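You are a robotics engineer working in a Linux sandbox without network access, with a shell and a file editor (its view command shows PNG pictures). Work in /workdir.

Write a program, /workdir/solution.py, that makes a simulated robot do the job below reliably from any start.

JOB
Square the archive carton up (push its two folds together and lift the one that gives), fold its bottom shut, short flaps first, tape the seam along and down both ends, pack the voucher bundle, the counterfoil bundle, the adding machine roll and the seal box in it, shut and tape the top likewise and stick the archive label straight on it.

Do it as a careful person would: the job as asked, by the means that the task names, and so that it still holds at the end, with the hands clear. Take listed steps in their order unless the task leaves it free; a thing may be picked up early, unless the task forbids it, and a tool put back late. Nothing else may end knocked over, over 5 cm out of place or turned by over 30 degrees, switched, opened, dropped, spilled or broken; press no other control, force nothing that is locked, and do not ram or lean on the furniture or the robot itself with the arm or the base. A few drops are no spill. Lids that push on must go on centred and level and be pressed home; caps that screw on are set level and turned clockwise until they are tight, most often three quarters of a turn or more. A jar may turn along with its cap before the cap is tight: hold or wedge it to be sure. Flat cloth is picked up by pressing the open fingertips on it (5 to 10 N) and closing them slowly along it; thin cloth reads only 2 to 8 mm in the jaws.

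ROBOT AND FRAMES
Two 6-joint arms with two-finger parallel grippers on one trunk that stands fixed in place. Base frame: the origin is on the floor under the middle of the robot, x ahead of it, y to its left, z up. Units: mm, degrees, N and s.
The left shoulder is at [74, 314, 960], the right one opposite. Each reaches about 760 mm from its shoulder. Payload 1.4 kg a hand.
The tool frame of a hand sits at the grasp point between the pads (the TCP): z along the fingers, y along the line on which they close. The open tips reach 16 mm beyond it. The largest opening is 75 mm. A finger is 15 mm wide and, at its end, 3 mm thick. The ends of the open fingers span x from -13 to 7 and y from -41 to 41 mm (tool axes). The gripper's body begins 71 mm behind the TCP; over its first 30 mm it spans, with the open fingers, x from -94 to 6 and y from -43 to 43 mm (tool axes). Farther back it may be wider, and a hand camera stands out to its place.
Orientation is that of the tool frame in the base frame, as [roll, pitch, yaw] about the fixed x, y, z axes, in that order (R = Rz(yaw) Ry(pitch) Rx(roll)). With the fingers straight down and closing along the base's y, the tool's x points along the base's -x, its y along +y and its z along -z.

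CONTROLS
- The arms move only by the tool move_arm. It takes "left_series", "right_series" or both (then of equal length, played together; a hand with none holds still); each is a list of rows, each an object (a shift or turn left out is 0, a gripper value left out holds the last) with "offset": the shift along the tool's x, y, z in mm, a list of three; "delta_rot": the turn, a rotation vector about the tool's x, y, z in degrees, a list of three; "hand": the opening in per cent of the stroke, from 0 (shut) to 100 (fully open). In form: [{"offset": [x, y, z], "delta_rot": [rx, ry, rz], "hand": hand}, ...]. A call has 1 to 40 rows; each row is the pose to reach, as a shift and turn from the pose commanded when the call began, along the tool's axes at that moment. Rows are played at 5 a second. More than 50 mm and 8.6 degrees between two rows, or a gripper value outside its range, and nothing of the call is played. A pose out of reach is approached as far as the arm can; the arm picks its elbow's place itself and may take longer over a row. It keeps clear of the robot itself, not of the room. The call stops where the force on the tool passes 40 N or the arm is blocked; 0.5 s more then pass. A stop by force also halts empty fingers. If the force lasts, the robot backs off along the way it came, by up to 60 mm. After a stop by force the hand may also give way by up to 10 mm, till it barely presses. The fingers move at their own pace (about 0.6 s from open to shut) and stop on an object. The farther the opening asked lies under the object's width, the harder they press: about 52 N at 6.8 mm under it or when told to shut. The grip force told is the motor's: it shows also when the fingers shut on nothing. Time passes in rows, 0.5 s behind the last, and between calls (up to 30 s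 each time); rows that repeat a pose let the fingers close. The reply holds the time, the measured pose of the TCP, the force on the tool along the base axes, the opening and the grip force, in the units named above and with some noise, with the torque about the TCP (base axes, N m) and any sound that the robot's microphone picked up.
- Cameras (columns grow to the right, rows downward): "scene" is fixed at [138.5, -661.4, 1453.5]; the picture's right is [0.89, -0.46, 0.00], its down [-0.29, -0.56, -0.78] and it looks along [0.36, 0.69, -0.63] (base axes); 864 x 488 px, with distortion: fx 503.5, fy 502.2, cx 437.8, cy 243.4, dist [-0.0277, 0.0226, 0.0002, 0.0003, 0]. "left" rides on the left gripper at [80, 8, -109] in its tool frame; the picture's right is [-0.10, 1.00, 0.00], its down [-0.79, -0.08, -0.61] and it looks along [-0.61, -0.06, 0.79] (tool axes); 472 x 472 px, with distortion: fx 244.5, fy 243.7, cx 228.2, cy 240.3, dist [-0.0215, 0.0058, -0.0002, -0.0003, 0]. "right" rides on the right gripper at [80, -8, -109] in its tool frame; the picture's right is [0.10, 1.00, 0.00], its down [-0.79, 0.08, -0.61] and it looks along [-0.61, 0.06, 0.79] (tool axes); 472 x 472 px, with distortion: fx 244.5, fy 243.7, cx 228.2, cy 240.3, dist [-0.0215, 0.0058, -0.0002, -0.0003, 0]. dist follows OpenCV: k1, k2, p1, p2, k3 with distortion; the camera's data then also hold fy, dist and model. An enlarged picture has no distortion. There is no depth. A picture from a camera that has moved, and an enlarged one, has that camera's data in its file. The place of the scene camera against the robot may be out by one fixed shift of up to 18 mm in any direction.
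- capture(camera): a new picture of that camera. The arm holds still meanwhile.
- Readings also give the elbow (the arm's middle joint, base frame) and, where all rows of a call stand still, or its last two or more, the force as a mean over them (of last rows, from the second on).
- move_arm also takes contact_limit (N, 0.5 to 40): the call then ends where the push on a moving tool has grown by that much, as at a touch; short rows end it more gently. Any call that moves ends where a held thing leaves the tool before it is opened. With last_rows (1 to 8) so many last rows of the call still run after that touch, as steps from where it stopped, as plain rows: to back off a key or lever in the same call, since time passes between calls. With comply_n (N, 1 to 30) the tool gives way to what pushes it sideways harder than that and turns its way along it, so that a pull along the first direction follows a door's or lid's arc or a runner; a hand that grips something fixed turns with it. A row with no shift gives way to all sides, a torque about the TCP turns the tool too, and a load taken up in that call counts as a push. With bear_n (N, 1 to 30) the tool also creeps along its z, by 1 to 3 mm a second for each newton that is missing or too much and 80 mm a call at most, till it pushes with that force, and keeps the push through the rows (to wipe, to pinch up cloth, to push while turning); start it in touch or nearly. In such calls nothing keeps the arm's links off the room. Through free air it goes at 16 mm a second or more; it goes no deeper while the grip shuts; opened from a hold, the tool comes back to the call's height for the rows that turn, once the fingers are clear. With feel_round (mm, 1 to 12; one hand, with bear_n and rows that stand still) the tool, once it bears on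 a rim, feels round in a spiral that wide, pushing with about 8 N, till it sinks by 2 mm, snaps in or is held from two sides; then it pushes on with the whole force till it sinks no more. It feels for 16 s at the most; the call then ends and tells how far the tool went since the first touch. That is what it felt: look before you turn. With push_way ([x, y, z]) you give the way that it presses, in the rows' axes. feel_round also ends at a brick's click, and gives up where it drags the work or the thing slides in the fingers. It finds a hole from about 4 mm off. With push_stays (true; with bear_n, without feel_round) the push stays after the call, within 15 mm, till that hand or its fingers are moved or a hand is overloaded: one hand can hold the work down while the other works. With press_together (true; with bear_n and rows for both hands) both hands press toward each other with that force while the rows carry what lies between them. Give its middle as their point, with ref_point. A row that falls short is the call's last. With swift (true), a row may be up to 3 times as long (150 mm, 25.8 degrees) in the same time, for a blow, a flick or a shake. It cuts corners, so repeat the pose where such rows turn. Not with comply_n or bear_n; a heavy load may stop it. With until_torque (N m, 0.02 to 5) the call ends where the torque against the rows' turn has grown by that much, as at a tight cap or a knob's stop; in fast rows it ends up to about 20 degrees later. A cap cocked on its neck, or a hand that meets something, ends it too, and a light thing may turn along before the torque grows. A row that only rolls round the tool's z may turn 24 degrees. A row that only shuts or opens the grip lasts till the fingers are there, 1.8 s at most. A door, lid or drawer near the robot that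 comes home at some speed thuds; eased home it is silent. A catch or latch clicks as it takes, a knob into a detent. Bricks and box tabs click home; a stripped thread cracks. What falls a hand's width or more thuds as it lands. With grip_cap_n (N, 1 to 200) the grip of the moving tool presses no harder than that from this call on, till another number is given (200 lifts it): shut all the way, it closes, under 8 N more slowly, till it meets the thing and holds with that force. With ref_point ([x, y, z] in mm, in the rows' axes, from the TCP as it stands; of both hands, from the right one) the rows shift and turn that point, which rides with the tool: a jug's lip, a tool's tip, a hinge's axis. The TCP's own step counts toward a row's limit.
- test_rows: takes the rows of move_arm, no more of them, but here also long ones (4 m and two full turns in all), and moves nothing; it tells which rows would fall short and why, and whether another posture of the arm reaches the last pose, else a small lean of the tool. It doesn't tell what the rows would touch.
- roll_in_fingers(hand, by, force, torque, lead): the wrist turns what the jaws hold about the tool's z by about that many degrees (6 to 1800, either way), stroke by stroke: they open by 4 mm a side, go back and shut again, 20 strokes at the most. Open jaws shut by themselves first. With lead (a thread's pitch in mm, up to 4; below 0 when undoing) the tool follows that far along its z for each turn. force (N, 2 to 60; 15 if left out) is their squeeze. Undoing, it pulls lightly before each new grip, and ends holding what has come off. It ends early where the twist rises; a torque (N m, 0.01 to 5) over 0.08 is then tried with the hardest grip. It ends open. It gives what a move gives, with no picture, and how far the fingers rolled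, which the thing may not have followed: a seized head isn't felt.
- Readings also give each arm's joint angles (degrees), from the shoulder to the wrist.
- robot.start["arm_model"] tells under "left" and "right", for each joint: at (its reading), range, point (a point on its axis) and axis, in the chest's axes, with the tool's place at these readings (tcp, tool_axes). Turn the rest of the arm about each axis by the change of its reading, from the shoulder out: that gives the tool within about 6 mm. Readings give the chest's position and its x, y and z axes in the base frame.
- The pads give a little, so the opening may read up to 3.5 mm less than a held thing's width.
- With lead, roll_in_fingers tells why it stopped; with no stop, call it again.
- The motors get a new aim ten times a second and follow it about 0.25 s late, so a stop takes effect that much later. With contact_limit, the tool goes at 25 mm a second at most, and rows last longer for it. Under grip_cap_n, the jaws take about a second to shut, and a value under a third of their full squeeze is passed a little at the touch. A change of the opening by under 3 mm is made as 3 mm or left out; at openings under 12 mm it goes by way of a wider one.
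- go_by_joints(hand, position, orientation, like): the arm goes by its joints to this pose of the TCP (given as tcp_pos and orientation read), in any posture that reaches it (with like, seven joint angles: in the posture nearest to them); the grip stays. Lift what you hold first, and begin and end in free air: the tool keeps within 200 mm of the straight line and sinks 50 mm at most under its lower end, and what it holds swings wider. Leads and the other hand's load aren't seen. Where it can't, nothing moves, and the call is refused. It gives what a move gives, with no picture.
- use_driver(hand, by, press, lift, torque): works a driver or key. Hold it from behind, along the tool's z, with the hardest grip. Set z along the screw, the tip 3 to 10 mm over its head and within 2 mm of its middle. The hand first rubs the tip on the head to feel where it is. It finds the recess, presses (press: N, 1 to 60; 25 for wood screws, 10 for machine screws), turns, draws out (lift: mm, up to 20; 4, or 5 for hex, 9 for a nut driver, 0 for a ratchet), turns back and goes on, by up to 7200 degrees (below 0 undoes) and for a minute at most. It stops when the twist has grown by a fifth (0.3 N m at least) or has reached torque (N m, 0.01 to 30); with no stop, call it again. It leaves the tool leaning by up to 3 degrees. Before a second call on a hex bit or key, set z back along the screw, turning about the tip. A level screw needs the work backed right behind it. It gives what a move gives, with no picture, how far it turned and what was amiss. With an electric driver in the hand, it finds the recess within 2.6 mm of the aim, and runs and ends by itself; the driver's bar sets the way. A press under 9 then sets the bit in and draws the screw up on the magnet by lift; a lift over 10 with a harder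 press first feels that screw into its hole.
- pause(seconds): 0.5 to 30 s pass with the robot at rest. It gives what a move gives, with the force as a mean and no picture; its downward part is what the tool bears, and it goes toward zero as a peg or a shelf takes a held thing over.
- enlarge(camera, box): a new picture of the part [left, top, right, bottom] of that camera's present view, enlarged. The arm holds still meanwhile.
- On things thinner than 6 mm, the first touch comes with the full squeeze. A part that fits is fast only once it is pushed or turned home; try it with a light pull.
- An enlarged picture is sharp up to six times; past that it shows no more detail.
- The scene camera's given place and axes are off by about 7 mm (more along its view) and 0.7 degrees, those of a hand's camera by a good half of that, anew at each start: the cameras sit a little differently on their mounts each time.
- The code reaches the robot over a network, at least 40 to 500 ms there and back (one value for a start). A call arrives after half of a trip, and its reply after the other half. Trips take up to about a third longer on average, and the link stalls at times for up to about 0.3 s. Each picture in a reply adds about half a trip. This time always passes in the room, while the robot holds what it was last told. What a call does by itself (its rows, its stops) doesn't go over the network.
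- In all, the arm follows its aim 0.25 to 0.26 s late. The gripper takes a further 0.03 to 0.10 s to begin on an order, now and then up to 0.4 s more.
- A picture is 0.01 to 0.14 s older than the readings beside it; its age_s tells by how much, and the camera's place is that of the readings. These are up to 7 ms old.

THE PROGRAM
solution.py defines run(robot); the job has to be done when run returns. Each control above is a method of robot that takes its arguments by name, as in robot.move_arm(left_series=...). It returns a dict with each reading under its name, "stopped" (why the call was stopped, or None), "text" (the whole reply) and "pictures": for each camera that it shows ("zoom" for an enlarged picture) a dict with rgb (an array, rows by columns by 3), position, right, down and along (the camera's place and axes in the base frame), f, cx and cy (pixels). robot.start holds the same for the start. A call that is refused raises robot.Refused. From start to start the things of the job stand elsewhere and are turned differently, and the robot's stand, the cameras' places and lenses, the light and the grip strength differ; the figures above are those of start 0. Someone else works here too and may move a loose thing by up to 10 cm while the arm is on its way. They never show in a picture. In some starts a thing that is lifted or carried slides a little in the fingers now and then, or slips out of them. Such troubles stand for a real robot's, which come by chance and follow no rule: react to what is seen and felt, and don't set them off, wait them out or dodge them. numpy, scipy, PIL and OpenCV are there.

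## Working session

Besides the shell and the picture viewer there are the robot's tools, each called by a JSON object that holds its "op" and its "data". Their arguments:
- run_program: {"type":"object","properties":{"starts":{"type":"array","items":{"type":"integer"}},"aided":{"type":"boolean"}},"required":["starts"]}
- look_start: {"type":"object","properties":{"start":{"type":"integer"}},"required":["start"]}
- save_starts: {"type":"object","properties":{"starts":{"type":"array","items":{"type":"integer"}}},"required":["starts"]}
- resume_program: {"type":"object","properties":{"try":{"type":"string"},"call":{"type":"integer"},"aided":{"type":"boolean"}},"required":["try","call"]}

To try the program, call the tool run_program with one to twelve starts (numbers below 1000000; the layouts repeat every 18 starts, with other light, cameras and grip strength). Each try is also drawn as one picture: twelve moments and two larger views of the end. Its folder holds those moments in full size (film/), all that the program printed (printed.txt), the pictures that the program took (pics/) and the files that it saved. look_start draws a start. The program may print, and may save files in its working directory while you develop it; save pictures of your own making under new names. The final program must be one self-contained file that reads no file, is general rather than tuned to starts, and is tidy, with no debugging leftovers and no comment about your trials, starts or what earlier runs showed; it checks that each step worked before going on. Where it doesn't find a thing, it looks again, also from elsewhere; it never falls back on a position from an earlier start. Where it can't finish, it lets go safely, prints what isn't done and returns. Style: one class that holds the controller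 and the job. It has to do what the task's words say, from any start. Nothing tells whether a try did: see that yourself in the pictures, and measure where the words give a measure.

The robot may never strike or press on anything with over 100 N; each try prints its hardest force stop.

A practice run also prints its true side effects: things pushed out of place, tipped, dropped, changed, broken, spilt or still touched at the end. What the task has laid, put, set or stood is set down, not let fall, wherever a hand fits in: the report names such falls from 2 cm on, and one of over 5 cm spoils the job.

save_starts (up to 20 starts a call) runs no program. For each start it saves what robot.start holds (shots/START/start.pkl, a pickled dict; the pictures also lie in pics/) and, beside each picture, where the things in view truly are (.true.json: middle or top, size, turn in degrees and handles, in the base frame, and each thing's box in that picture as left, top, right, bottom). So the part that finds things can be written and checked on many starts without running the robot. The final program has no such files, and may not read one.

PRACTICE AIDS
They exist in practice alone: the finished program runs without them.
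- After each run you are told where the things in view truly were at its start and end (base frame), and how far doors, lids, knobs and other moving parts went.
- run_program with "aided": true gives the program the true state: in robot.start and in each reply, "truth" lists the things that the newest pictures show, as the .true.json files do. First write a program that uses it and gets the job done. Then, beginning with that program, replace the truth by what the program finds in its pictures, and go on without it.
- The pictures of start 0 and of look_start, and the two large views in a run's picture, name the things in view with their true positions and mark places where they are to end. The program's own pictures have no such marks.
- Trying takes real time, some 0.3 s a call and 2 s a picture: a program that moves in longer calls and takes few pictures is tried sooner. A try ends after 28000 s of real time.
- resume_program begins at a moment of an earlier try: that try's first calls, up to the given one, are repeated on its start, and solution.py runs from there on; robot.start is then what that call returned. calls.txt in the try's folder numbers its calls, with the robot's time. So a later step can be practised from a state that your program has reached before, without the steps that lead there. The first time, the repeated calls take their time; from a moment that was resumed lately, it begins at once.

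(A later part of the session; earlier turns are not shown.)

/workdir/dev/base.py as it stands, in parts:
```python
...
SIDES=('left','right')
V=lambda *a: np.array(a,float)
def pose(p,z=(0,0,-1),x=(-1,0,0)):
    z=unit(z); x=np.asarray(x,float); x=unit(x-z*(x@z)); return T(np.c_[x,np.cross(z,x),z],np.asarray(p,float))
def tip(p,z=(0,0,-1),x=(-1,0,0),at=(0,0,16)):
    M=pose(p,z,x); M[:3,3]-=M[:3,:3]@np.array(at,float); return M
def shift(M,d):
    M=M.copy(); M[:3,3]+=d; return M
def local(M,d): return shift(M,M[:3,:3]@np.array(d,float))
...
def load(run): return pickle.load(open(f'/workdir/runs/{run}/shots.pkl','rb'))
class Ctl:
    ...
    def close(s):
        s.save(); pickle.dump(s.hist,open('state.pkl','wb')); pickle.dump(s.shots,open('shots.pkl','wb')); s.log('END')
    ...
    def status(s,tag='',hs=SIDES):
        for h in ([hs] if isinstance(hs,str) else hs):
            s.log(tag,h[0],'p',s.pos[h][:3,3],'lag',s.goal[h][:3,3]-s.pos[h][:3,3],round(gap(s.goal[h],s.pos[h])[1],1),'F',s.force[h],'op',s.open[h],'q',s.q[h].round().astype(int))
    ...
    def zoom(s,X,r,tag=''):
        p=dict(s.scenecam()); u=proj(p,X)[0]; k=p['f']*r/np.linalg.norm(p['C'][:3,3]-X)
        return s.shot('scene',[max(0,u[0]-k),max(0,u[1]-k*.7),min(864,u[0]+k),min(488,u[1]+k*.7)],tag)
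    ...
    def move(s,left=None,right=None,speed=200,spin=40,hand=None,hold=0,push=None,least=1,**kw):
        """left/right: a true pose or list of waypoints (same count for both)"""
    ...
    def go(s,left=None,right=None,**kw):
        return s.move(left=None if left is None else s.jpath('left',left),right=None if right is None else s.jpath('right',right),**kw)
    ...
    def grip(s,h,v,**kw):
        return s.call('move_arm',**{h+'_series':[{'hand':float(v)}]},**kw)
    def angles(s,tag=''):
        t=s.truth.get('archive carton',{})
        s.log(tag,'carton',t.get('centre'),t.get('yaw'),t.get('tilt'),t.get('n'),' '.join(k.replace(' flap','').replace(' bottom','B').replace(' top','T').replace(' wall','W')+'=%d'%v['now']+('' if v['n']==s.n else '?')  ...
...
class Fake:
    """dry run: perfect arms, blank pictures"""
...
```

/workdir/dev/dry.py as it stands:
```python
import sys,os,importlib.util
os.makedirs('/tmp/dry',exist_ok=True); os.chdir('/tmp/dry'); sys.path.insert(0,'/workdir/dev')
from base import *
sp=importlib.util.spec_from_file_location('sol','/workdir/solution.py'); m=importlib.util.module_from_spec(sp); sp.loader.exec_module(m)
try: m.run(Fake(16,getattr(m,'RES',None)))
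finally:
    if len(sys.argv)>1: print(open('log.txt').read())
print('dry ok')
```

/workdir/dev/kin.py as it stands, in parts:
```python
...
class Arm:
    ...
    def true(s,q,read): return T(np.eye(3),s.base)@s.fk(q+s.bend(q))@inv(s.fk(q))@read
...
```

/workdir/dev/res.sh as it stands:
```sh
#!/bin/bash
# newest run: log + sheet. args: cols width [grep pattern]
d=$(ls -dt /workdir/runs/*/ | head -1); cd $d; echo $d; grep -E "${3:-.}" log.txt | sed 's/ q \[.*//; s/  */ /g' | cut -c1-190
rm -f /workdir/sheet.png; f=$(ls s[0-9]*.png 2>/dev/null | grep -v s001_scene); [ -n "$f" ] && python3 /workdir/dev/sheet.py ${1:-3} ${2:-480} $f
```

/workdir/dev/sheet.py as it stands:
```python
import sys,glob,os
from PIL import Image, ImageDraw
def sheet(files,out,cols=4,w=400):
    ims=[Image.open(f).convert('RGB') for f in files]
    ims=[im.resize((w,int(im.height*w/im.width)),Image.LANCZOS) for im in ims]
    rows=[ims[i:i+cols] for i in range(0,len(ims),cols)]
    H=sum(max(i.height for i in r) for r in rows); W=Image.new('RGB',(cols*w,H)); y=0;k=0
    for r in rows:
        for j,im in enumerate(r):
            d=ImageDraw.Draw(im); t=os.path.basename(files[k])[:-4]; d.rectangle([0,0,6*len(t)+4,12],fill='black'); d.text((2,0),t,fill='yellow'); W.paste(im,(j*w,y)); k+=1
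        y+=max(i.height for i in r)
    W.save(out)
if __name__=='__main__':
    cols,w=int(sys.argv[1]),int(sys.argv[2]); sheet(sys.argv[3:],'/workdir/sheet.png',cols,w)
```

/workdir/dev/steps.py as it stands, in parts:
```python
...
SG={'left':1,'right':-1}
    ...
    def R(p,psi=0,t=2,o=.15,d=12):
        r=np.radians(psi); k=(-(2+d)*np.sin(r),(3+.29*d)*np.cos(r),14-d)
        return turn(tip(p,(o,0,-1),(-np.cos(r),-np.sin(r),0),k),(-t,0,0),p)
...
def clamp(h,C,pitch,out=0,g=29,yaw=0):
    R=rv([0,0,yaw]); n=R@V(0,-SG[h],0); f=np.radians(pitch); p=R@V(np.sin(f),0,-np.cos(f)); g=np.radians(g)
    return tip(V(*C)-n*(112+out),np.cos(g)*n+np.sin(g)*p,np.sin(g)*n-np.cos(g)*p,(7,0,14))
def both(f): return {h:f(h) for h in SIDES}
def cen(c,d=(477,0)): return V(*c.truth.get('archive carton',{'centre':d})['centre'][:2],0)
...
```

```bash
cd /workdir
cat > solution.py <<'E'
import sys
sys.path.insert(0,'/workdir/dev')
from steps import *
RES=('025_start16',21)
def run(robot):
    c=Ctl(robot,RES)
    try:
        C=V(477,1,870); c.status(); c.angles()
        for p,f in ((C+V(0,0,25),74),((479,-15,917),62),((480,-30,940),50),((480,-50,943),35),((480,-70,945),20),((485,-80,930),5)):
            c.move(**both(lambda h:clamp(h,p,f)),speed=80,spin=30); c.status(f); c.angles()
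            c.zoom(V(470,-20,880),260,str(f))
    finally: c.close()
E
python3 dev/dry.py
```

```text
dry ok
```

{"op": "resume_program", "data": {"try": "025_start16", "call": 21, "aided": true}}

```text
start 16: the program ran to its end; ended at 64 s after 12 calls; force stops 0; side effects: none; picture: runs/026_start16/film.png
truly, at the start (base frame, mm): archive carton middle [480.0, -10.0, 752.0], turned -90.0 degrees; voucher bundle middle [394.0, 282.0, 776.0], turned -99.0 degrees; archive carton inside top [440.0, -10.0, 828.0], turned -90.0 degrees; counterfoil bundle middle [590.0, 251.0, 774.0], turned -99.0 degrees; adding machine roll middle [499.0, 310.0, 781.0], turned -99.0 degrees; seal box middle [485.0, 223.0, 777.0], turned -99.0 degrees; archive label middle [413.0, -400.0, 837.0], turned -90.0 degrees; label feeder middle [439.0, -400.0, 799.0], turned -90.0 degrees; tape board middle [495.0, -470.0, 764.0], turned -90.0 degrees; red tape gun middle [559.0, -472.0, 791.0], turned -90.0 degrees; archive carton right bottom flap middle [400.0, -195.0, 754.0], turned to -0.0 degrees (shut 90.0, open 0.0); archive carton back bottom flap middle [396.0, -160.0, 761.0], turned to 0.0 degrees (shut 90.0, open 0.0); goods board middle [495.0, 266.0, 764.0], turned -99.0 degrees; archive carton back wall middle [480.0, -160.0, 761.0], turned to 178.0 degrees (shut 90.0, open 0.0)
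truly, at the end (base frame, mm): archive carton middle [423.0, -29.0, 752.0], turned -92.0 degrees; voucher bundle middle [394.0, 282.0, 776.0], turned -99.0 degrees; counterfoil bundle middle [590.0, 251.0, 774.0], turned -99.0 degrees; adding machine roll middle [499.0, 310.0, 781.0], turned -99.0 degrees; seal box middle [485.0, 223.0, 777.0], turned -99.0 degrees; archive label middle [413.0, -400.0, 837.0], turned -90.0 degrees; archive carton back top flap middle [507.0, -36.0, 905.0], turned to 0.2 degrees (shut 90.0, open 0.0); archive carton back wall middle [423.0, -33.0, 905.0], turned to 91.6 degrees (shut 90.0, open 0.0); archive carton right top flap middle [498.0, -146.0, 828.0], turned to -0.0 degrees (shut 90.0, open 0.0); archive carton left top flap middle [507.0, 78.0, 829.0], turned to -0.0 degrees (shut 90.0, open 0.0); archive carton left wall middle [427.0, 81.0, 829.0], turned to 88.4 degrees (shut 90.0, open 0.0); archive carton right wall middle [419.0, -142.0, 829.0], turned to 88.4 degrees (shut 90.0, open 0.0); archive carton back bottom flap middle [339.0, -29.0, 905.0], turned to 0.2 degrees (shut 90.0, open 0.0); archive carton left bottom flap middle [347.0, 84.0, 829.0], turned to -0.0 degrees (shut 90.0, open 0.0); archive carton right bottom flap middle [339.0, -139.0, 828.0], turned to -0.0 degrees (shut 90.0, open 0.0); archive carton front top flap middle [507.0, -32.0, 752.0], turned to 0.9 degrees (shut 90.0, open 0.0)
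truly, parts that move: archive carton right bottom flap turns from 90 (shut) to 0 (open) degrees: -0 at the start, -0 to -0 on the way, -0 at the end; archive carton back bottom flap turns from 90 (shut) to 0 (open) degrees: 0 at the start, 0 to 0.2 on the way, 0.2 at the end; archive carton back wall turns from 90 (shut) to 0 (open) degrees: 178 at the start, 89 to 178 on the way, 91.6 at the end; archive carton right wall turns from 90 (shut) to 0 (open) degrees: 91 at the start, 88.4 to 91 on the way, 88.4 at the end; archive carton right top flap turns from 90 (shut) to 0 (open) degrees: -0 at the start, -0 to -0 on the way, -0 at the end; archive carton back top flap turns from 90 (shut) to 0 (open) degrees: -0 at the start, -0 to 0.2 on the way, 0.2 at the end; archive carton left bottom flap turns from 90 (shut) to 0 (open) degrees: -0 at the start, -0 to -0 on the way, -0 at the end; archive carton left wall turns from 90 (shut) to 0 (open) degrees: 91 at the start, 88.4 to 91 on the way, 88.4 at the end
```

```bash
cd /workdir; dev/res.sh 3 500
```

```text
/workdir/runs/026_start16/
[21 t=51] l p [472.6 128.5 871.5] lag [ 3.7 0.1 -1.3] 1.6 F [-0.5 7.1 0. ] op 45.2
[21 t=51] r p [ 471.4 -126.5 872.1] lag [ 4.9 -0.2 -1.9] 1.8 F [-1.1 -7.3 0.7] op 45.2
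[21 t=51] carton [477.0, 3.0, 752.0] -91.0 0 21 backB=0 backT=0 backW=89 frontB=0 frontT=0? leftB=0 leftT=0 leftW=90 rightB=0 rightT=0 rightW=90
[22 t=52] 74 l p [474.7 129.5 890.2] lag [ 1.7 -0.8 5. ] 0.7 F [-0.9 5.7 -1.1] op 45.2
[22 t=52] 74 r p [ 473.6 -125.6 892.3] lag [ 2.7 -1. 2.9] 0.8 F [ 0.6 -5.7 -2.2] op 45.2
[22 t=52] carton [474.0, 3.0, 770.0] -91.0 2 22 backB=0 backT=0 backW=89 frontB=0? frontT=0? leftB=0 leftT=0 leftW=90 rightB=0 rightT=0 rightW=90
[24 t=54] 62 l p [477.5 114. 912. ] lag [ 0.9 -1.4 5.3] 0.6 F [ 0.2 7.1 -2.5] op 45.2
[24 t=54] 62 r p [ 477.2 -140.8 913.9] lag [ 1.2 -1.8 3.4] 0.5 F [ 0.3 -6.5 -1. ] op 45.2
[24 t=54] carton [452.0, -12.0, 793.0] -91.0 15 24 backB=0 backT=0 backW=89 frontB=0? frontT=0? leftB=0 leftT=0 leftW=90 rightB=0 rightT=0 rightW=90
[26 t=56] 50 l p [468.8 83.2 938.8] lag [10.6 14.4 1.6] 2.9 F [ 0.4 -0.1 -0.9] op 45.2
[26 t=56] 50 r p [ 472.4 -143.3 939.2] lag [ 7.1 -14.4 1.2] 2.3 F [ 0.4 1.1 -1.1] op 45.2
[26 t=56] carton [423.0, -29.0, 752.0] -92.0 0 26 backB=0 backT=0 backW=91 frontB=0? frontT=0? leftB=0 leftT=0 leftW=88 rightB=0 rightT=0 rightW=88
[28 t=58] 35 l p [468.9 62.4 947.8] lag [10.7 15.2 -4.2] 3.6 F [-2.1 1. 0.7] op 45.2
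[28 t=58] 35 r p [ 470. -161.1 949.3] lag [ 9.6 -16.6 -5.8] 3.2 F [-2.5 0.4 -0.2] op 45.2
[28 t=58] carton [423.0, -29.0, 752.0] -92.0 0 28 backB=0 backT=0 backW=91 frontB=0? frontT=0? leftB=0 leftT=0 leftW=88 rightB=0 rightT=0 rightW=88
[30 t=61] 20 l p [470.1 42.4 953.4] lag [ 9.6 15.3 -7.8] 3.5 F [-1.3 0. -0.4] op 45.2
[30 t=61] 20 r p [ 473.2 -180.1 953. ] lag [ 6.6 -17.5 -7.4] 2.9 F [-1.2 1.1 0. ] op 45.2
[30 t=61] carton [423.0, -29.0, 752.0] -92.0 0 30 backB=0 backT=0 backW=91 frontB=0? frontT=0? leftB=0 leftT=0 leftW=88 rightB=0 rightT=0 rightW=88
[32 t=63] 5 l p [475.6 31.8 939.4] lag [ 9.4 15.8 -8.7] 3.1 F [-1.4 -0.3 -0.2] op 45.2
[32 t=63] 5 r p [ 479.4 -189.2 937.5] lag [ 5.5 -18.5 -6.9] 2.6 F [-2. 0.7 0. ] op 45.2
[32 t=63] carton [423.0, -29.0, 752.0] -92.0 0 32 backB=0 backT=0 backW=91 frontB=0? frontT=0? leftB=0 leftT=0 leftW=88 rightB=0 rightT=0 rightW=88
[33 t=63] END
```

View /workdir/sheet.png

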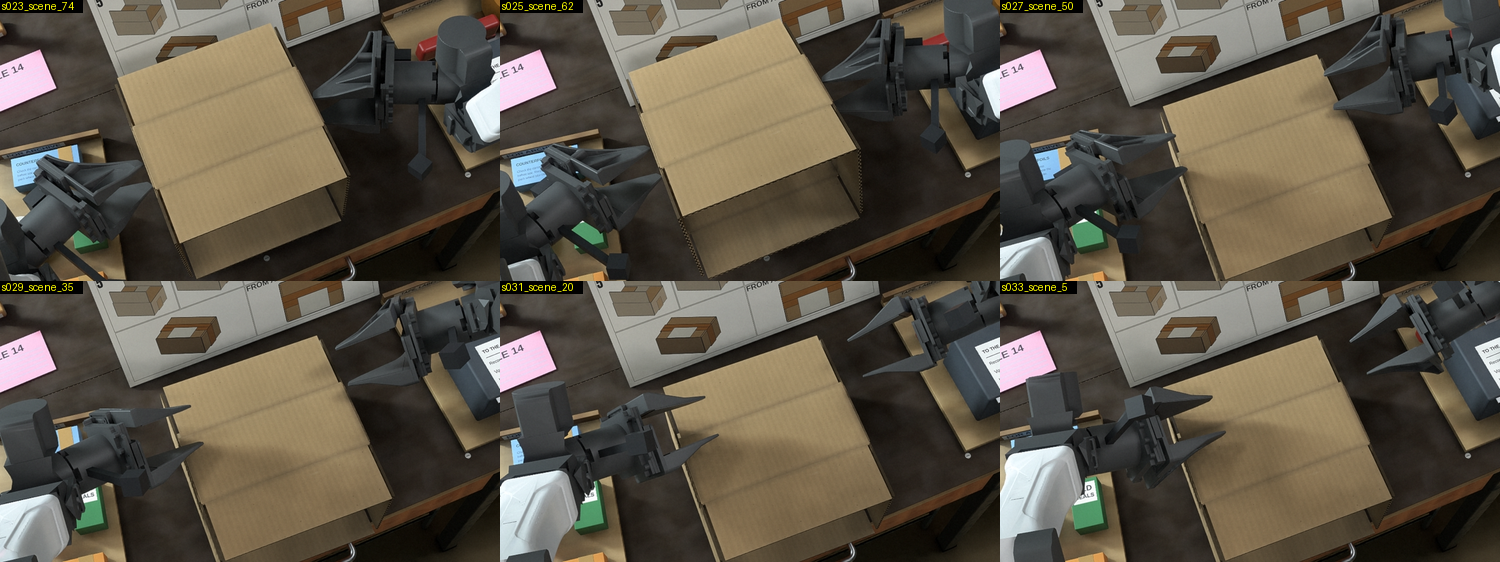

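```bash
cd /workdir; cat > solution.py <<'E'
import sys
sys.path.insert(0,'/workdir/dev')
from steps import *
RES=('025_start16',21)
def run(robot):
    c=Ctl(robot,RES)
    try:
        C=V(477,1,870)
        c.move(**both(lambda h:[clamp(h,C+V(0,0,10),76),clamp(h,V(485,-60,880),76),clamp(h,V(485,-60,868),76)]),speed=60); c.angles()
        c.move(**both(lambda h:clamp(h,V(485,-60,868),76,15)),push=False,speed=40)
        C=cen(c)+V(0,0,838); g=18
        c.move(**both(lambda h:clamp(h,C,78,15,g)),hand={'left':50,'right':50})
        c.move(**both(lambda h:clamp(h,C,78,0,g)),speed=30,push=both(lambda h:(0,-SG[h]*9,0))); c.status(); c.angles()
        for z,f in ((865,76),(890,62),(905,48),(910,34),(905,18),(895,2),(885,-10),(870,-12)):
            c.move(**both(lambda h:clamp(h,V(480,-60,z),f,0,g)),speed=80,spin=30); c.status(f); c.angles()
        c.zoom(V(470,-60,880),260,str(f))
    finally: c.close()
E
python3 dev/dry.py v | cut -c1-170 | grep -v carton
```

```text
[25 t=6]  l p [480.5 127.8 836.6] lag [-1.2  2.6  0.9] 0.6 F [0 0 0] op 37.5 q [  1  59 117 -77  20  88]
[25 t=6]  r p [ 480.6 -121.6  836.6] lag [-1.3 -2.9  0.9] 0.6 F [0 0 0] op 37.5 q [  1  60 113 -71  21  94]
[26 t=8] 76 l p [486.1  64.5 864.6] lag [-3.8  3.  -0.1] 0.7 F [0 0 0] op 37.5 q [ 10  55 116 -75  29  92]
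[26 t=8] 76 r p [ 481.1 -184.1  862.9] lag [ 1.2 -3.4  1.5] 0.8 F [0 0 0] op 37.5 q [ -7  53 113 -52  13  84]
[27 t=9] 62 l p [486.2  64.4 889.4] lag [-4.1  3.1 -0.5] 0.7 F [0 0 0] op 37.5 q [ 10  48 117 -59  29  98]
[27 t=9] 62 r p [ 481.2 -184.   888. ] lag [ 0.9 -3.5  0.9] 1.0 F [0 0 0] op 37.5 q [ -7  46 111 -23  13  79]
[28 t=11] 48 l p [486.2  64.3 904.4] lag [-4.5  3.2 -0.9] 0.8 F [0 0 0] op 37.5 q [ 10  43 116 -45  28 103]
[28 t=11] 48 r p [ 481.3 -183.9  903.1] lag [ 0.4 -3.6  0.3] 1.2 F [0 0 0] op 37.5 q [ -7  43 106   2  15  75]
[29 t=12] 34 l p [486.2  64.4 909.3] lag [-4.9  3.1 -1.2] 0.9 F [0 0 0] op 37.5 q [ 10  41 114 -32  26 108]
[29 t=12] 34 r p [ 481.4 -184.   908.2] lag [-0.1 -3.5 -0.2] 1.4 F [0 0 0] op 37.5 q [-7 44 99 24 16 73]
[30 t=14] 18 l p [486.3  64.5 904.3] lag [-5.5  3.  -1.5] 1.1 F [0 0 0] op 37.5 q [ 10  42 111 -18  24 113]
[30 t=14] 18 r p [ 481.5 -184.1  903.3] lag [-0.7 -3.4 -0.5] 1.6 F [0 0 0] op 37.5 q [-7 48 91 43 18 73]
[31 t=15] 2 l p [486.2  64.6 894.3] lag [-6.1  2.9 -1.6] 1.2 F [0 0 0] op 37.5 q [ 10  44 106  -4  22 117]
[31 t=15] 2 r p [ 481.5 -184.3  893.4] lag [-1.5 -3.2 -0.7] 1.7 F [0 0 0] op 37.5 q [-7 54 84 60 20 75]
[32 t=16] -10 l p [484.8  64.7 884.5] lag [-5.2  2.7 -1.8] 2.5 F [0 0 0] op 37.5 q [  9  47 102   7  20 118]
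[32 t=16] -10 r p [ 481.6 -184.5  883.4] lag [-2.  -3.  -0.7] 1.8 F [0 0 0] op 37.5 q [-7 59 78 71 21 76]
[33 t=17] -12 l p [485.1  64.8 869.7] lag [-5.5  2.6 -1.9] 2.8 F [0 0 0] op 37.5 q [  9  49 101   7  20 118]
[33 t=17] -12 r p [ 481.5 -184.6  868.3] lag [-2.  -2.9 -0.6] 1.9 F [0 0 0] op 37.5 q [-7 61 77 72 21 76]
[34 t=17] END

dry ok
```

{"op": "resume_program", "data": {"try": "025_start16", "call": 21, "aided": true}}

```text
start 16: the program ran to its end; ended at 70 s after 13 calls; force stops 0; side effects: archive carton right is still touched; archive carton left is still touched; picture: runs/027_start16/film.png
truly, at the start (base frame, mm): archive carton middle [480.0, -10.0, 752.0], turned -90.0 degrees; voucher bundle middle [394.0, 282.0, 776.0], turned -99.0 degrees; archive carton inside top [440.0, -10.0, 828.0], turned -90.0 degrees; counterfoil bundle middle [590.0, 251.0, 774.0], turned -99.0 degrees; adding machine roll middle [499.0, 310.0, 781.0], turned -99.0 degrees; seal box middle [485.0, 223.0, 777.0], turned -99.0 degrees; archive label middle [413.0, -400.0, 837.0], turned -90.0 degrees; label feeder middle [439.0, -400.0, 799.0], turned -90.0 degrees; tape board middle [495.0, -470.0, 764.0], turned -90.0 degrees; red tape gun middle [559.0, -472.0, 791.0], turned -90.0 degrees; archive carton right bottom flap middle [400.0, -195.0, 754.0], turned to -0.0 degrees (shut 90.0, open 0.0); archive carton back bottom flap middle [396.0, -160.0, 761.0], turned to 0.0 degrees (shut 90.0, open 0.0); goods board middle [495.0, 266.0, 764.0], turned -99.0 degrees; archive carton back wall middle [480.0, -160.0, 761.0], turned to 178.0 degrees (shut 90.0, open 0.0)
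truly, at the end (base frame, mm): archive carton middle [428.0, -64.0, 858.0], turned -123.0 degrees; voucher bundle middle [394.0, 282.0, 776.0], turned -99.0 degrees; archive carton inside top [471.0, -91.0, 927.0], turned -123.0 degrees; counterfoil bundle middle [590.0, 251.0, 774.0], turned -99.0 degrees; adding machine roll middle [499.0, 310.0, 781.0], turned -99.0 degrees; seal box middle [485.0, 223.0, 777.0], turned -99.0 degrees; archive label middle [413.0, -400.0, 837.0], turned -90.0 degrees; archive carton right wall middle [439.0, -149.0, 885.0], turned to 127.9 degrees (shut 90.0, open 0.0); archive carton right top flap middle [468.0, -168.0, 814.0], turned to -0.1 degrees (shut 90.0, open 0.0); archive carton left wall middle [559.0, 39.0, 884.0], turned to 127.9 degrees (shut 90.0, open 0.0); archive carton left bottom flap middle [529.0, 59.0, 956.0], turned to -0.0 degrees (shut 90.0, open 0.0); archive carton right bottom flap middle [409.0, -129.0, 957.0], turned to -0.0 degrees (shut 90.0, open 0.0); archive carton front top flap middle [460.0, -85.0, 784.0], turned to 3.2 degrees (shut 90.0, open 0.0); archive carton front bottom flap middle [397.0, -43.0, 933.0], turned to 0.1 degrees (shut 90.0, open 0.0); archive carton left top flap middle [588.0, 20.0, 813.0], turned to -0.0 degrees (shut 90.0, open 0.0); archive carton back wall middle [570.0, -46.0, 912.0], turned to 52.1 degrees (shut 90.0, open 0.0)
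truly, parts that move: archive carton right bottom flap turns from 90 (shut) to 0 (open) degrees: -0 at the start, -0 to -0 on the way, -0 at the end; archive carton back bottom flap turns from 90 (shut) to 0 (open) degrees: 0 at the start, 0 to 0 on the way, -0 at the end; archive carton back wall turns from 90 (shut) to 0 (open) degrees: 178 at the start, 52.1 to 178 on the way, 52.1 at the end; archive carton right wall turns from 90 (shut) to 0 (open) degrees: 91 at the start, 90 to 127.9 on the way, 127.9 at the end; archive carton right top flap turns from 90 (shut) to 0 (open) degrees: -0 at the start, -0.1 to -0 on the way, -0.1 at the end; archive carton back top flap turns from 90 (shut) to 0 (open) degrees: -0 at the start, -0 to -0 on the way, -0 at the end; archive carton left bottom flap turns from 90 (shut) to 0 (open) degrees: -0 at the start, -0 to -0 on the way, -0 at the end; archive carton left wall turns from 90 (shut) to 0 (open) degrees: 91 at the start, 90 to 127.9 on the way, 127.9 at the end
```

```bash
cd /workdir; dev/res.sh 1 700
```

```text
/workdir/runs/027_start16/
[22 t=53] carton [490.0, -57.0, 752.0] -90.0 0 22 backB=0 backT=0 backW=89 frontB=0? frontT=0? leftB=0 leftT=0 leftW=90 rightB=0 rightT=0 rightW=90
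[24 t=56] move_arm STOP ['the right wrist leant on something, up to 14 N', 'stopped in row 2 (right hand): the arm was blocked; the commanded pose is now the measured one']
[25 t=58] move_arm ['the right wrist leant on something, up to 16 N']
[25 t=58] l p [488.5 65.6 843.2] lag [ 3.8 4.8 -5.7] 1.3 F [-1.1 7.8 2.9] op 37.4
[25 t=58] r p [ 491.4 -188.3 859.4] lag [ 0.8 3.8 -21.9] 4.3 F [-3.5 -8.7 2.9] op 37.1
[25 t=58] carton [490.0, -60.0, 752.0] -91.0 0 25 backB=0 backT=0 backW=89 frontB=0? frontT=0? leftB=0 leftT=0 leftW=90 rightB=0 rightT=0 rightW=90
[26 t=59] move_arm ['the right wrist leant on something, up to 15 N']
[26 t=59] 76 l p [481.5 66.4 864. ] lag [0.7 1.1 0.4] 0.5 F [ 1.3 7.5 -1. ] op 37.1
[26 t=59] 76 r p [ 480.3 -186.8 861.7] lag [ 1.9 -0.6 2.7] 1.2 F [ 1.1 -7.2 -1.8] op 37.1
[26 t=59] carton [479.0, -59.0, 762.0] -92.0 5 26 backB=0 backT=0 backW=84 frontB=0? frontT=0? leftB=0 leftT=0 leftW=95 rightB=0 rightT=0 rightW=95
[27 t=61] 62 l p [482.5 66.4 890.5] lag [-0.4 1.1 -1.6] 0.4 F [ 1.9 6.7 -2.3] op 37.1
[27 t=61] 62 r p [ 480.4 -186.5 885.2] lag [ 1.7 -1. 3.7] 0.5 F [-1. -7.1 -1. ] op 37.1
[27 t=61] carton [455.0, -59.0, 789.0] -94.0 16 27 backB=0 backT=0 backW=83 frontB=0? frontT=0? leftB=0 leftT=0 leftW=96 rightB=0 rightT=0 rightW=96
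[28 t=62] 48 l p [481.7 66.6 903.3] lag [0. 0.9 0.1] 0.9 F [ 1.8 8.1 -1.8] op 37.1
[28 t=62] 48 r p [ 480.9 -186.4 901. ] lag [ 0.8 -1.1 2.5] 0.5 F [-0.4 -8. -0.1] op 37.1
[28 t=62] carton [433.0, -59.0, 811.0] -95.0 28 28 backB=0 backT=0 backW=84 frontB=0? frontT=0? leftB=0 leftT=0 leftW=95 rightB=0 rightT=0 rightW=95
[29 t=64] 34 l p [483.2 67.6 906.1] lag [-1.9 -0.1 2. ] 0.9 F [-1.1 7. 0.4] op 37.1
[29 t=64] 34 r p [ 480.2 -185.9 909.4] lag [ 1.1 -1.6 -1.3] 0.5 F [-3.1 -4.4 1.7] op 37.1
[29 t=64] carton [413.0, -59.0, 830.0] -96.0 42 29 backB=0 backT=0 backW=84 frontB=0? frontT=0? leftB=0 leftT=0 leftW=95 rightB=0 rightT=0 rightW=95
[30 t=65] 18 l p [484.1 67.2 906. ] lag [-3.4 0.3 -3.2] 1.8 F [-0.7 10. 1.3] op 37.1
[30 t=65] 18 r p [ 480.2 -185.7 907.1] lag [ 0.5 -1.8 -4.3] 0.8 F [-1.6 -8.2 0.9] op 37.1
[30 t=65] carton [397.0, -59.0, 847.0] -97.0 54 30 backB=0 backT=0 backW=83 frontB=0? frontT=0? leftB=0 leftT=0 leftW=96 rightB=0 rightT=0 rightW=96
[31 t=66] 2 l p [472.8 51.7 897.9] lag [ 7.3 15.7 -5.3] 2.4 F [-2.1 1.4 0.5] op 37.1
[31 t=66] 2 r p [ 474.8 -170.5 895. ] lag [ 5.3 -17. -2.3] 2.1 F [-1. -1.4 0.3] op 37.1
[31 t=66] carton [429.0, -66.0, 859.0] -124.0 64 31 backB=0 backT=0? backW=53 frontB=0 frontT=1 leftB=0 leftT=0? leftW=126 rightB=0 rightT=0 rightW=126
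[32 t=68] -10 l p [470.5 50.9 890.9] lag [ 9.1 16.6 -8.2] 3.3 F [-1.2 -0.1 0.7] op 37.1
[32 t=68] -10 r p [ 475.3 -169.5 888.6] lag [ 4.3 -18. -5.9] 2.0 F [-0.6 0. 1. ] op 37.1
[32 t=68] carton [427.0, -66.0, 858.0] -124.0 64 32 backB=0 backT=0? backW=52 frontB=0 frontT=2 leftB=0 leftT=0? leftW=127 rightB=0 rightT=0 rightW=127
[33 t=69] -12 l p [471. 49.9 874.8] lag [ 8.5 17.5 -7.1] 3.0 F [ 0.2 0.9 -1. ] op 37.1
[33 t=69] -12 r p [ 475.9 -169.4 874.2] lag [ 3.6 -18.1 -6.5] 1.9 F [-0.6 0.1 0.7] op 37.1
[33 t=69] carton [428.0, -64.0, 858.0] -123.0 64 33 backB=0? backT=0? backW=52 frontB=0 frontT=3 leftB=0 leftT=0 leftW=127 rightB=0 rightT=0 rightW=127
[34 t=69] END
```

View /workdir/sheet.png

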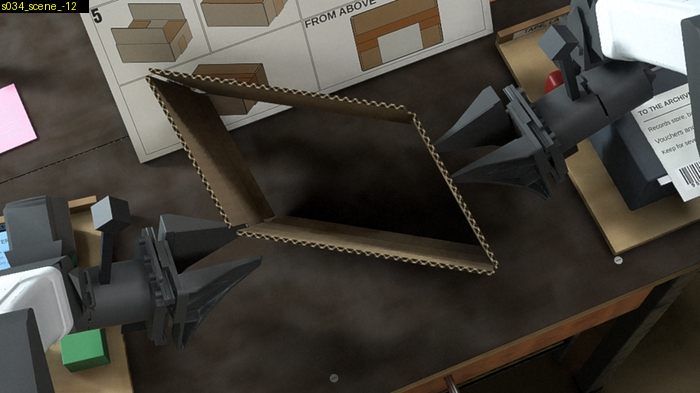

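```bash
cd /workdir
cat >> dev/steps.py <<'E'
def pinch(h,P,pitch,psi=15,yaw=0):
    """tool pinching a long flap at P; flap runs along y, pitch 90 = lying, 0 = upright"""
    s=SG[h]; f=np.radians(pitch); a=V(np.sin(f),0,-np.cos(f)); b=V(0,s,0); p=np.radians(psi); R=rv([0,0,yaw])
    return pose(P,R@(np.cos(p)*a-np.sin(p)*b),R@(np.sin(p)*a+np.cos(p)*b))
E
cat > /tmp/t.py <<'E'
import sys; sys.path.insert(0,'/workdir/dev')
from steps import *
c=Ctl(Fake(16))
for h in SIDES:
  for P in ((370,0,915),(305,0,915),(305,-97,915),(420,150,915),(420,-97,915),(305,150,915)):
    out=[]
    for pitch,d in ((85,(0,0,0)),(72,(0,0,0)),(45,(50,0,80)),(12,(130,0,85))):
        q,e=c.arm[h].ik(pinch(h,V(*P)+d,pitch),[0,40,90,0,90,90*SG[h]*-1])
        q2,e2=c.arm[h].ik(pinch(h,V(*P)+d,pitch),[0,40,90,0,90,90*SG[h]])
        if e2<e: q,e=q2,e2
        out.append(f'{q.round().astype(int)} {e:.0f}')
    print(h[0],P,*out)
print(c.arm['left'].rng)
E
cd /tmp; python3 t.py
```

```text
l (370, 0, 915) [ 68  35 140 -81 144 -84] 0 [ 67  22 137 -46 139 -67] 0 [ 54  12 103  20 115 -54] 0 [ 38  63   2  88  87 -55] 12
l (305, 0, 915) [ 79  32 145 -80 155 -81] 0 [ 78  17 141 -39 149 -58] 0 [ 63   5 110  22 121 -47] 0 [ 43  35  55  68  89 -50] 0
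l (305, -97, 915) [ 82  41 120 -63 158 -80] 0 [ 81  32 115 -25 151 -55] 0 [ 69  25  84  31 124 -41] 0 [ 51  50  31  75  91 -43] 26
l (420, 150, 915) [ 41  30 164 -88 117 -88] 73 [ 40  10 160 -65 114 -80] 0 [ 29  -2 119  13  97 -72] 0 [ 19  45  36  79  81 -73] 0
l (420, -97, 915) [ 67  46 111 -63 143 -85] 0 [ 66  38 108 -34 138 -68] 0 [ 56  37  66  32 116 -52] 0 [ 43  56  27  74  88 -51] 99
l (305, 150, 915) [ 69  34 175 -88 145 -84] 106 [ 66  -8 175 -54 139 -68] 0 [ 44 -23 135  20 108 -62] 0 [ 25  14  85  61  83 -68] 0
r (370, 0, 915) [ 66  35 139 -76 141 -79] 0 [ 64  22 136 -43 137 -63] 0 [ 52  14 100  24 114 -50] 0 [ 37  52  27  79  86 -50] 30
r (305, 0, 915) [ 77  33 144 -76 152 -76] 0 [ 75  18 140 -37 147 -55] 0 [ 60   7 108  26 119 -43] 0 [ 42  38  48  75  88 -46] 0
r (305, -97, 915) [ 70  29 166 -88 146 -78] 35 [ 69   4 163 -49 141 -60] 0 [ 50 -11 126  22 112 -51] 0 [ 31  22  73  67  85 -56] 0
r (420, 150, 915) [ 68  54  94 -49 143 -79] 0 [ 67  47  90 -20 139 -61] 0 [ 58  57  30  53 117 -45] 0 [ 45  64  13  80  89 -43] 135
r (420, -97, 915) [ 48  32 152 -88 123 -82] 0 [ 46  16 149 -55 120 -72] 0 [ 36   7 109  18 102 -62] 0 [ 24  51  27  81  83 -62] 40
r (305, 150, 915) [ 81  48 104 -51 157 -74] 0 [ 80  41  99 -14 151 -50] 0 [ 69  39  62  44 125 -34] 0 [ 53  55  27  76  92 -35] 59
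[[-148.  173.]
 [ -88.  118.]
 [   2.  175.]
 [ -88.   88.]
 [   2.  178.]
 [-118.  118.]]
```

```bash
cd /workdir; cat > dev/table.py <<'E'
import json,glob,pickle,numpy as np
def truth(k):
    t={}
    for f in sorted(glob.glob(f'/workdir/shots/{k}/pics/*.true.json')):
        d=json.load(open(f)); d=d if isinstance(d,list) else d.get('things',d.get('truth'))
        for o in d: t[o['name']]=o
    return t
if __name__=='__main__':
  for k in range(18):
    t=truth(k); s=pickle.load(open(f'/workdir/shots/{k}/start.pkl','rb'))
    f=lambda n:('%4d %4d %4d'%(*t[n]['centre'][:2],t[n]['yaw']) if n in t else '   -    -    -')
    print('%2d'%k,'C',f('archive carton'),'|F',f('label feeder'),'|G',f('red tape gun'),'|B',f('goods board'),'|cam',np.round(s['pictures']['scene']['position']).astype(int))
E
python3 dev/table.py; ls shots/3 shots/3/pics; python3 -c "
import json;print(open('/workdir/shots/3/pics/000_scene.true.json').read()[:1500])"
```

```text
 0 C  497   48 -114 |F    -    -    - |G    -    -    - |B    -    -    - |cam [ 138 -661 1454]
 1 C  472  -55  -85 |F    -    -    - |G    -    -    - |B    -    -    - |cam [ 198 -775 1413]
 2 C  495    0  -84 |F    -    -    - |G    -    -    - |B    -    -    - |cam [ 245 -611 1586]
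 3 C  383   58  -88 |F  384 -317  -90 |G  504 -388  -90 |B  445  335  -94 |cam [ -114 -1476  1338]
 4 C    -    -    - |F  489 -250  -90 |G    -    -    - |B    -    -    - |cam [ 296 -609 1453]
 5 C  445  -49  -86 |F    -    -    - |G    -    -    - |B    -    -    - |cam [ 259 -729 1464]
 6 C  480   90  -90 |F  439 -300  -90 |G    -    -    - |B  495  320  -90 |cam [ 260  702 1371]
 7 C  431    0  -85 |F  431 -363  -88 |G    -    -    - |B    -    -    - |cam [ 123  595 1588]
 8 C  485  -51  -92 |F    -    -    - |G    -    -    - |B    -    -    - |cam [ -23  450 1608]
 9 C  482   27  -82 |F    -    -    - |G    -    -    - |B    -    -    - |cam [ 204 -591 1528]
10 C  453   31  -98 |F  420 -400  -90 |G  541 -471  -90 |B  484  306  -89 |cam [ 109 -528 1607]
11 C  474   48  -84 |F    -    -    - |G    -    -    - |B  513  277  -82 |cam [ 300 -700 1442]
12 C  480  -10  -90 |F    -    -    - |G    -    -    - |B    -    -    - |cam [ 166 -652 1504]
13 C  393  -46  -77 |F    -    -    - |G    -    -    - |B    -    -    - |cam [ 107  489 1658]
14 C  392  -55  -88 |F    -    -    - |G    -    -    - |B    -    -    - |cam [ -188 -1162  1983]
15 C  500   95  -71 |F  469 -292  -91 |G    -    -    - |B    -    -    - |cam [ 202  665 1594]
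16 C  480  -10  -90 |F  439 -400  -90 |G  559 -472  -90 |B  495  266  -99 |cam [  95   97 1782]
17 C  447  141  -70 |F  428 -286  -89 |G    -    -    - |B    -    -    - |cam [ 256 -596 1496]
shots/3:
pics
start.pkl

shots/3/pics:
000_left.json
000_left.png
000_left.true.json
000_right.json
000_right.png
000_right.true.json
000_scene.json
000_scene.png
000_scene.true.json
{"time_s": 0.0, "things": [{"name": "archive carton", "centre": [383.0, 58.0, 752.0], "size": [220.0, 91.0, 4.0], "yaw": -88.0, "tilt": 0, "foot_top_z": [750.0, 753.0]}, {"name": "voucher bundle", "centre": [343.0, 342.0, 776.0], "size": [112.0, 50.0, 28.0], "yaw": -94.0, "tilt": 0, "foot_top_z": [762.0, 790.0], "box": [393, 255, 416, 275]}, {"name": "archive carton inside", "top": [343.0, 57.0, 828.0], "size": [208.0, 138.0], "yaw": -88.0}, {"name": "counterfoil bundle", "centre": [541.0, 328.0, 774.0], "size": [96.0, 44.0, 24.0], "yaw": -94.0, "tilt": 0, "foot_top_z": [762.0, 786.0], "box": [457, 252, 469, 269]}, {"name": "adding machine roll", "centre": [445.0, 379.0, 781.0], "size": [53.0, 53.0, 38.0], "yaw": -94.0, "tilt": 0, "foot_top_z": [762.0, 800.0], "box": [425, 248, 442, 264]}, {"name": "seal box", "centre": [439.0, 291.0, 777.0], "size": [40.0, 70.0, 30.0], "yaw": -94.0, "tilt": 0, "foot_top_z": [762.0, 792.0], "box": [427, 258, 453, 273]}, {"name": "archive label", "centre": [358.0, -317.0, 837.0], "size": [76.0, 114.0, 0.0], "yaw": -90.0, "tilt": 0, "foot_top_z": [836.0, 838.0], "box": [458, 313, 523, 333]}, {"name": "label feeder", "centre": [384.0, -317.0, 799.0], "size": [120.0, 118.0, 75.0], "yaw": -90.0, "tilt": 0, "foot_top_z": [762.0, 837.0], "box": [467, 309, 539, 368]}, {"name": "tape board", "centre": [440.0, -387.0, 764.0], "size": [330.0, 280.0, 28.0], "yaw": -90.0, "tilt": 0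, "foot_top_z": [750.0, 778.0], "box": [449, 321, 647, 418]}, {"name": "red
```

```bash
cd /workdir; cat > solution.py <<'E'
import sys
sys.path.insert(0,'/workdir/dev')
from steps import *
RES=('021_start16',17)
def run(robot):
    c=Ctl(robot,RES)
    try:
        C=cen(c); h='left'
        c.move(right=shift(c.goal['right'],(-20,-60,60)))
        P=C+V(-43-60,25,903+12)
        c.go(left=local(pinch(h,P,76),(0,0,-60)),right=tip((380,-300,980),(.3,0,-1)),hand={h:60})
        c.move(left=pinch(h,P,76),speed=100); c.grip(h,0); c.status('pinched',h); c.angles()
        c.zoom(V(440,0,880),260,'pinch')
        for p,f in (((385,10,960),62),((420,0,995),45),((470,-10,1003),28),((490,-10,1000),20),((490,-10,980),20)):
            c.move(left=pinch(h,V(*p),f),speed=80,spin=30); c.status(f,h); c.angles()
        c.zoom(V(440,0,880),260,'down')
        c.grip(h,40); c.angles()
        c.move(left=local(c.goal[h],(0,0,-60))); c.angles()
        c.zoom(V(440,0,880),260,'free')
    finally: c.close()
E
python3 dev/dry.py v | cut -c1-170 | grep -v carton
```

```text
[21 t=8] pinched l p [374.  26. 915.] lag [ 0. -0.  0.] 0.0 F [0 0 0] op 0.0 q [ 65  22 144 -60 139 -73]
[23 t=9] 62 l p [385.  10. 960.] lag [ 0. -0.  0.] 0.0 F [0 0 0] op 0.0 q [ 62   9 129 -15 130 -60]
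[24 t=11] 45 l p [420.   0. 995.] lag [ 0. -0.  0.] 0.0 F [0 0 0] op 0.0 q [ 54  12 103  20 115 -54]
[25 t=13] 28 l p [ 470.   -10.  1002.9] lag [ 0. -0.  0.] 0.0 F [0 0 0] op 0.0 q [ 45  30  67  49  99 -53]
[26 t=14] 20 l p [490.  -10.  999.9] lag [ 0. -0.  0.] 0.0 F [0 0 0] op 0.0 q [ 42  42  44  65  93 -54]
[27 t=15] 20 l p [490. -10. 980.] lag [ 0. -0.  0.] 0.0 F [0 0 0] op 0.0 q [ 42  40  52  59  93 -54]
[31 t=17] END

dry ok
```

{"op": "resume_program", "data": {"try": "021_start16", "call": 17, "aided": true}}

```text
start 16: the program ran to its end; ended at 61 s after 14 calls; force stops 0; side effects: none; picture: runs/028_start16/film.png
truly, at the start (base frame, mm): archive carton middle [480.0, -10.0, 752.0], turned -90.0 degrees; voucher bundle middle [394.0, 282.0, 776.0], turned -99.0 degrees; archive carton inside top [440.0, -10.0, 828.0], turned -90.0 degrees; counterfoil bundle middle [590.0, 251.0, 774.0], turned -99.0 degrees; adding machine roll middle [499.0, 310.0, 781.0], turned -99.0 degrees; seal box middle [485.0, 223.0, 777.0], turned -99.0 degrees; archive label middle [413.0, -400.0, 837.0], turned -90.0 degrees; label feeder middle [439.0, -400.0, 799.0], turned -90.0 degrees; tape board middle [495.0, -470.0, 764.0], turned -90.0 degrees; red tape gun middle [559.0, -472.0, 791.0], turned -90.0 degrees; archive carton right bottom flap middle [400.0, -195.0, 754.0], turned to -0.0 degrees (shut 90.0, open 0.0); archive carton back bottom flap middle [396.0, -160.0, 761.0], turned to 0.0 degrees (shut 90.0, open 0.0); goods board middle [495.0, 266.0, 764.0], turned -99.0 degrees; archive carton back wall middle [480.0, -160.0, 761.0], turned to 178.0 degrees (shut 90.0, open 0.0)
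truly, at the end (base frame, mm): archive carton middle [460.0, 1.0, 752.0], turned -80.0 degrees; voucher bundle middle [394.0, 282.0, 776.0], turned -99.0 degrees; counterfoil bundle middle [590.0, 251.0, 774.0], turned -99.0 degrees; adding machine roll middle [499.0, 310.0, 781.0], turned -99.0 degrees; seal box middle [485.0, 223.0, 777.0], turned -99.0 degrees; archive label middle [413.0, -400.0, 837.0], turned -90.0 degrees; archive carton back wall middle [473.0, -73.0, 885.0], turned to 120.3 degrees (shut 90.0, open 0.0); archive carton back top flap middle [556.0, -59.0, 885.0], turned to -0.0 degrees (shut 90.0, open 0.0); archive carton back bottom flap middle [390.0, -87.0, 885.0], turned to 0.4 degrees (shut 90.0, open 0.0); archive carton left wall middle [447.0, 74.0, 819.0], turned to 59.7 degrees (shut 90.0, open 0.0); archive carton right bottom flap middle [407.0, -159.0, 817.0], turned to -0.0 degrees (shut 90.0, open 0.0); label feeder middle [439.0, -400.0, 799.0], turned -90.0 degrees; archive carton left top flap middle [526.0, 88.0, 819.0], turned to -0.0 degrees (shut 90.0, open 0.0); archive carton left bottom flap middle [369.0, 61.0, 819.0], turned to 0.0 degrees (shut 90.0, open 0.0); archive carton right wall middle [485.0, -146.0, 818.0], turned to 59.7 degrees (shut 90.0, open 0.0); archive carton right top flap middle [564.0, -132.0, 817.0], turned to -0.0 degrees (shut 90.0, open 0.0)
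truly, parts that move: archive carton right bottom flap turns from 90 (shut) to 0 (open) degrees: -0 at the start, -0 to -0 on the way, -0 at the end; archive carton back bottom flap turns from 90 (shut) to 0 (open) degrees: 0 at the start, 0 to 0.4 on the way, 0.4 at the end; archive carton back wall turns from 90 (shut) to 0 (open) degrees: 178 at the start, 89 to 178 on the way, 120.3 at the end; archive carton right wall turns from 90 (shut) to 0 (open) degrees: 91 at the start, 59.7 to 91 on the way, 59.7 at the end; archive carton right top flap turns from 90 (shut) to 0 (open) degrees: -0 at the start, -0 to -0 on the way, -0 at the end; archive carton back top flap turns from 90 (shut) to 0 (open) degrees: -0 at the start, -0 to -0 on the way, -0 at the end; archive carton left bottom flap turns from 90 (shut) to 0 (open) degrees: -0 at the start, -0 to -0 on the way, 0 at the end; archive carton left wall turns from 90 (shut) to 0 (open) degrees: 91 at the start, 59.7 to 91 on the way, 59.7 at the end
```

```bash
cd /workdir; dev/res.sh 3 520
```

```text
/workdir/runs/028_start16/
[21 t=49] pinched l p [374.8 26.4 915.2] lag [-0.8 -0.4 -0.2] 0.3 F [-0.4 0.1 0.6] op 0.0
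[21 t=49] carton [460.0, 1.0, 752.0] -80.0 0 21 backB=0 backT=0 backW=120 frontB=0 frontT=0? leftB=0 leftT=0 leftW=59 rightB=0 rightT=0? rightW=59
[23 t=52] 62 l p [384.8 10.6 957.6] lag [ 0.2 -0.6 2.3] 0.6 F [-1.5 0.7 -1. ] op 0.0
[23 t=52] carton [460.0, 1.0, 752.0] -80.0 0 23 backB=0 backT=0 backW=120 frontB=0 frontT=0? leftB=0 leftT=0 leftW=59 rightB=0 rightT=0? rightW=59?
[24 t=53] 45 l p [419. 0.4 994.6] lag [ 1. -0.4 0.4] 0.5 F [-1.9 0.3 -0.3] op 0.0
[24 t=53] carton [460.0, 1.0, 752.0] -80.0 0 24 backB=0 backT=0 backW=120 frontB=0? frontT=0? leftB=0 leftT=0 leftW=59 rightB=0 rightT=0? rightW=59
[25 t=55] 28 l p [ 470. -9.8 1003.8] lag [-0. -0.2 -0.8] 0.5 F [-2.2 2.2 -2.2] op 0.0
[25 t=55] carton [460.0, 1.0, 752.0] -80.0 0 25 backB=0 backT=0 backW=120 frontB=0? frontT=0? leftB=0 leftT=0 leftW=59 rightB=0 rightT=0? rightW=59
[26 t=56] 20 l p [ 489.8 -10.7 1001.1] lag [ 0.3 0.7 -1.1] 0.4 F [-1.5 1.8 -1. ] op 0.0
[26 t=56] carton [460.0, 1.0, 752.0] -80.0 0 26 backB=0 backT=0 backW=120 frontB=0? frontT=0? leftB=0 leftT=0 leftW=59 rightB=0 rightT=0? rightW=59
[27 t=58] 20 l p [489.7 -10.3 975. ] lag [0.3 0.3 5. ] 0.7 F [ 1. -0.9 -0.1] op 0.0
[27 t=58] carton [460.0, 1.0, 752.0] -80.0 0 27 backB=0 backT=0 backW=120 frontB=0? frontT=0? leftB=0 leftT=0 leftW=59 rightB=0 rightT=0 rightW=59
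[29 t=60] carton [460.0, 1.0, 752.0] -80.0 0 29 backB=0 backT=0 backW=120 frontB=0? frontT=0? leftB=0 leftT=0 leftW=59 rightB=0 rightT=0 rightW=59
[30 t=61] carton [460.0, 1.0, 752.0] -80.0 0 30 backB=0 backT=0 backW=120 frontB=0? frontT=0? leftB=0 leftT=0 leftW=59 rightB=0 rightT=0? rightW=59
[31 t=61] END
```

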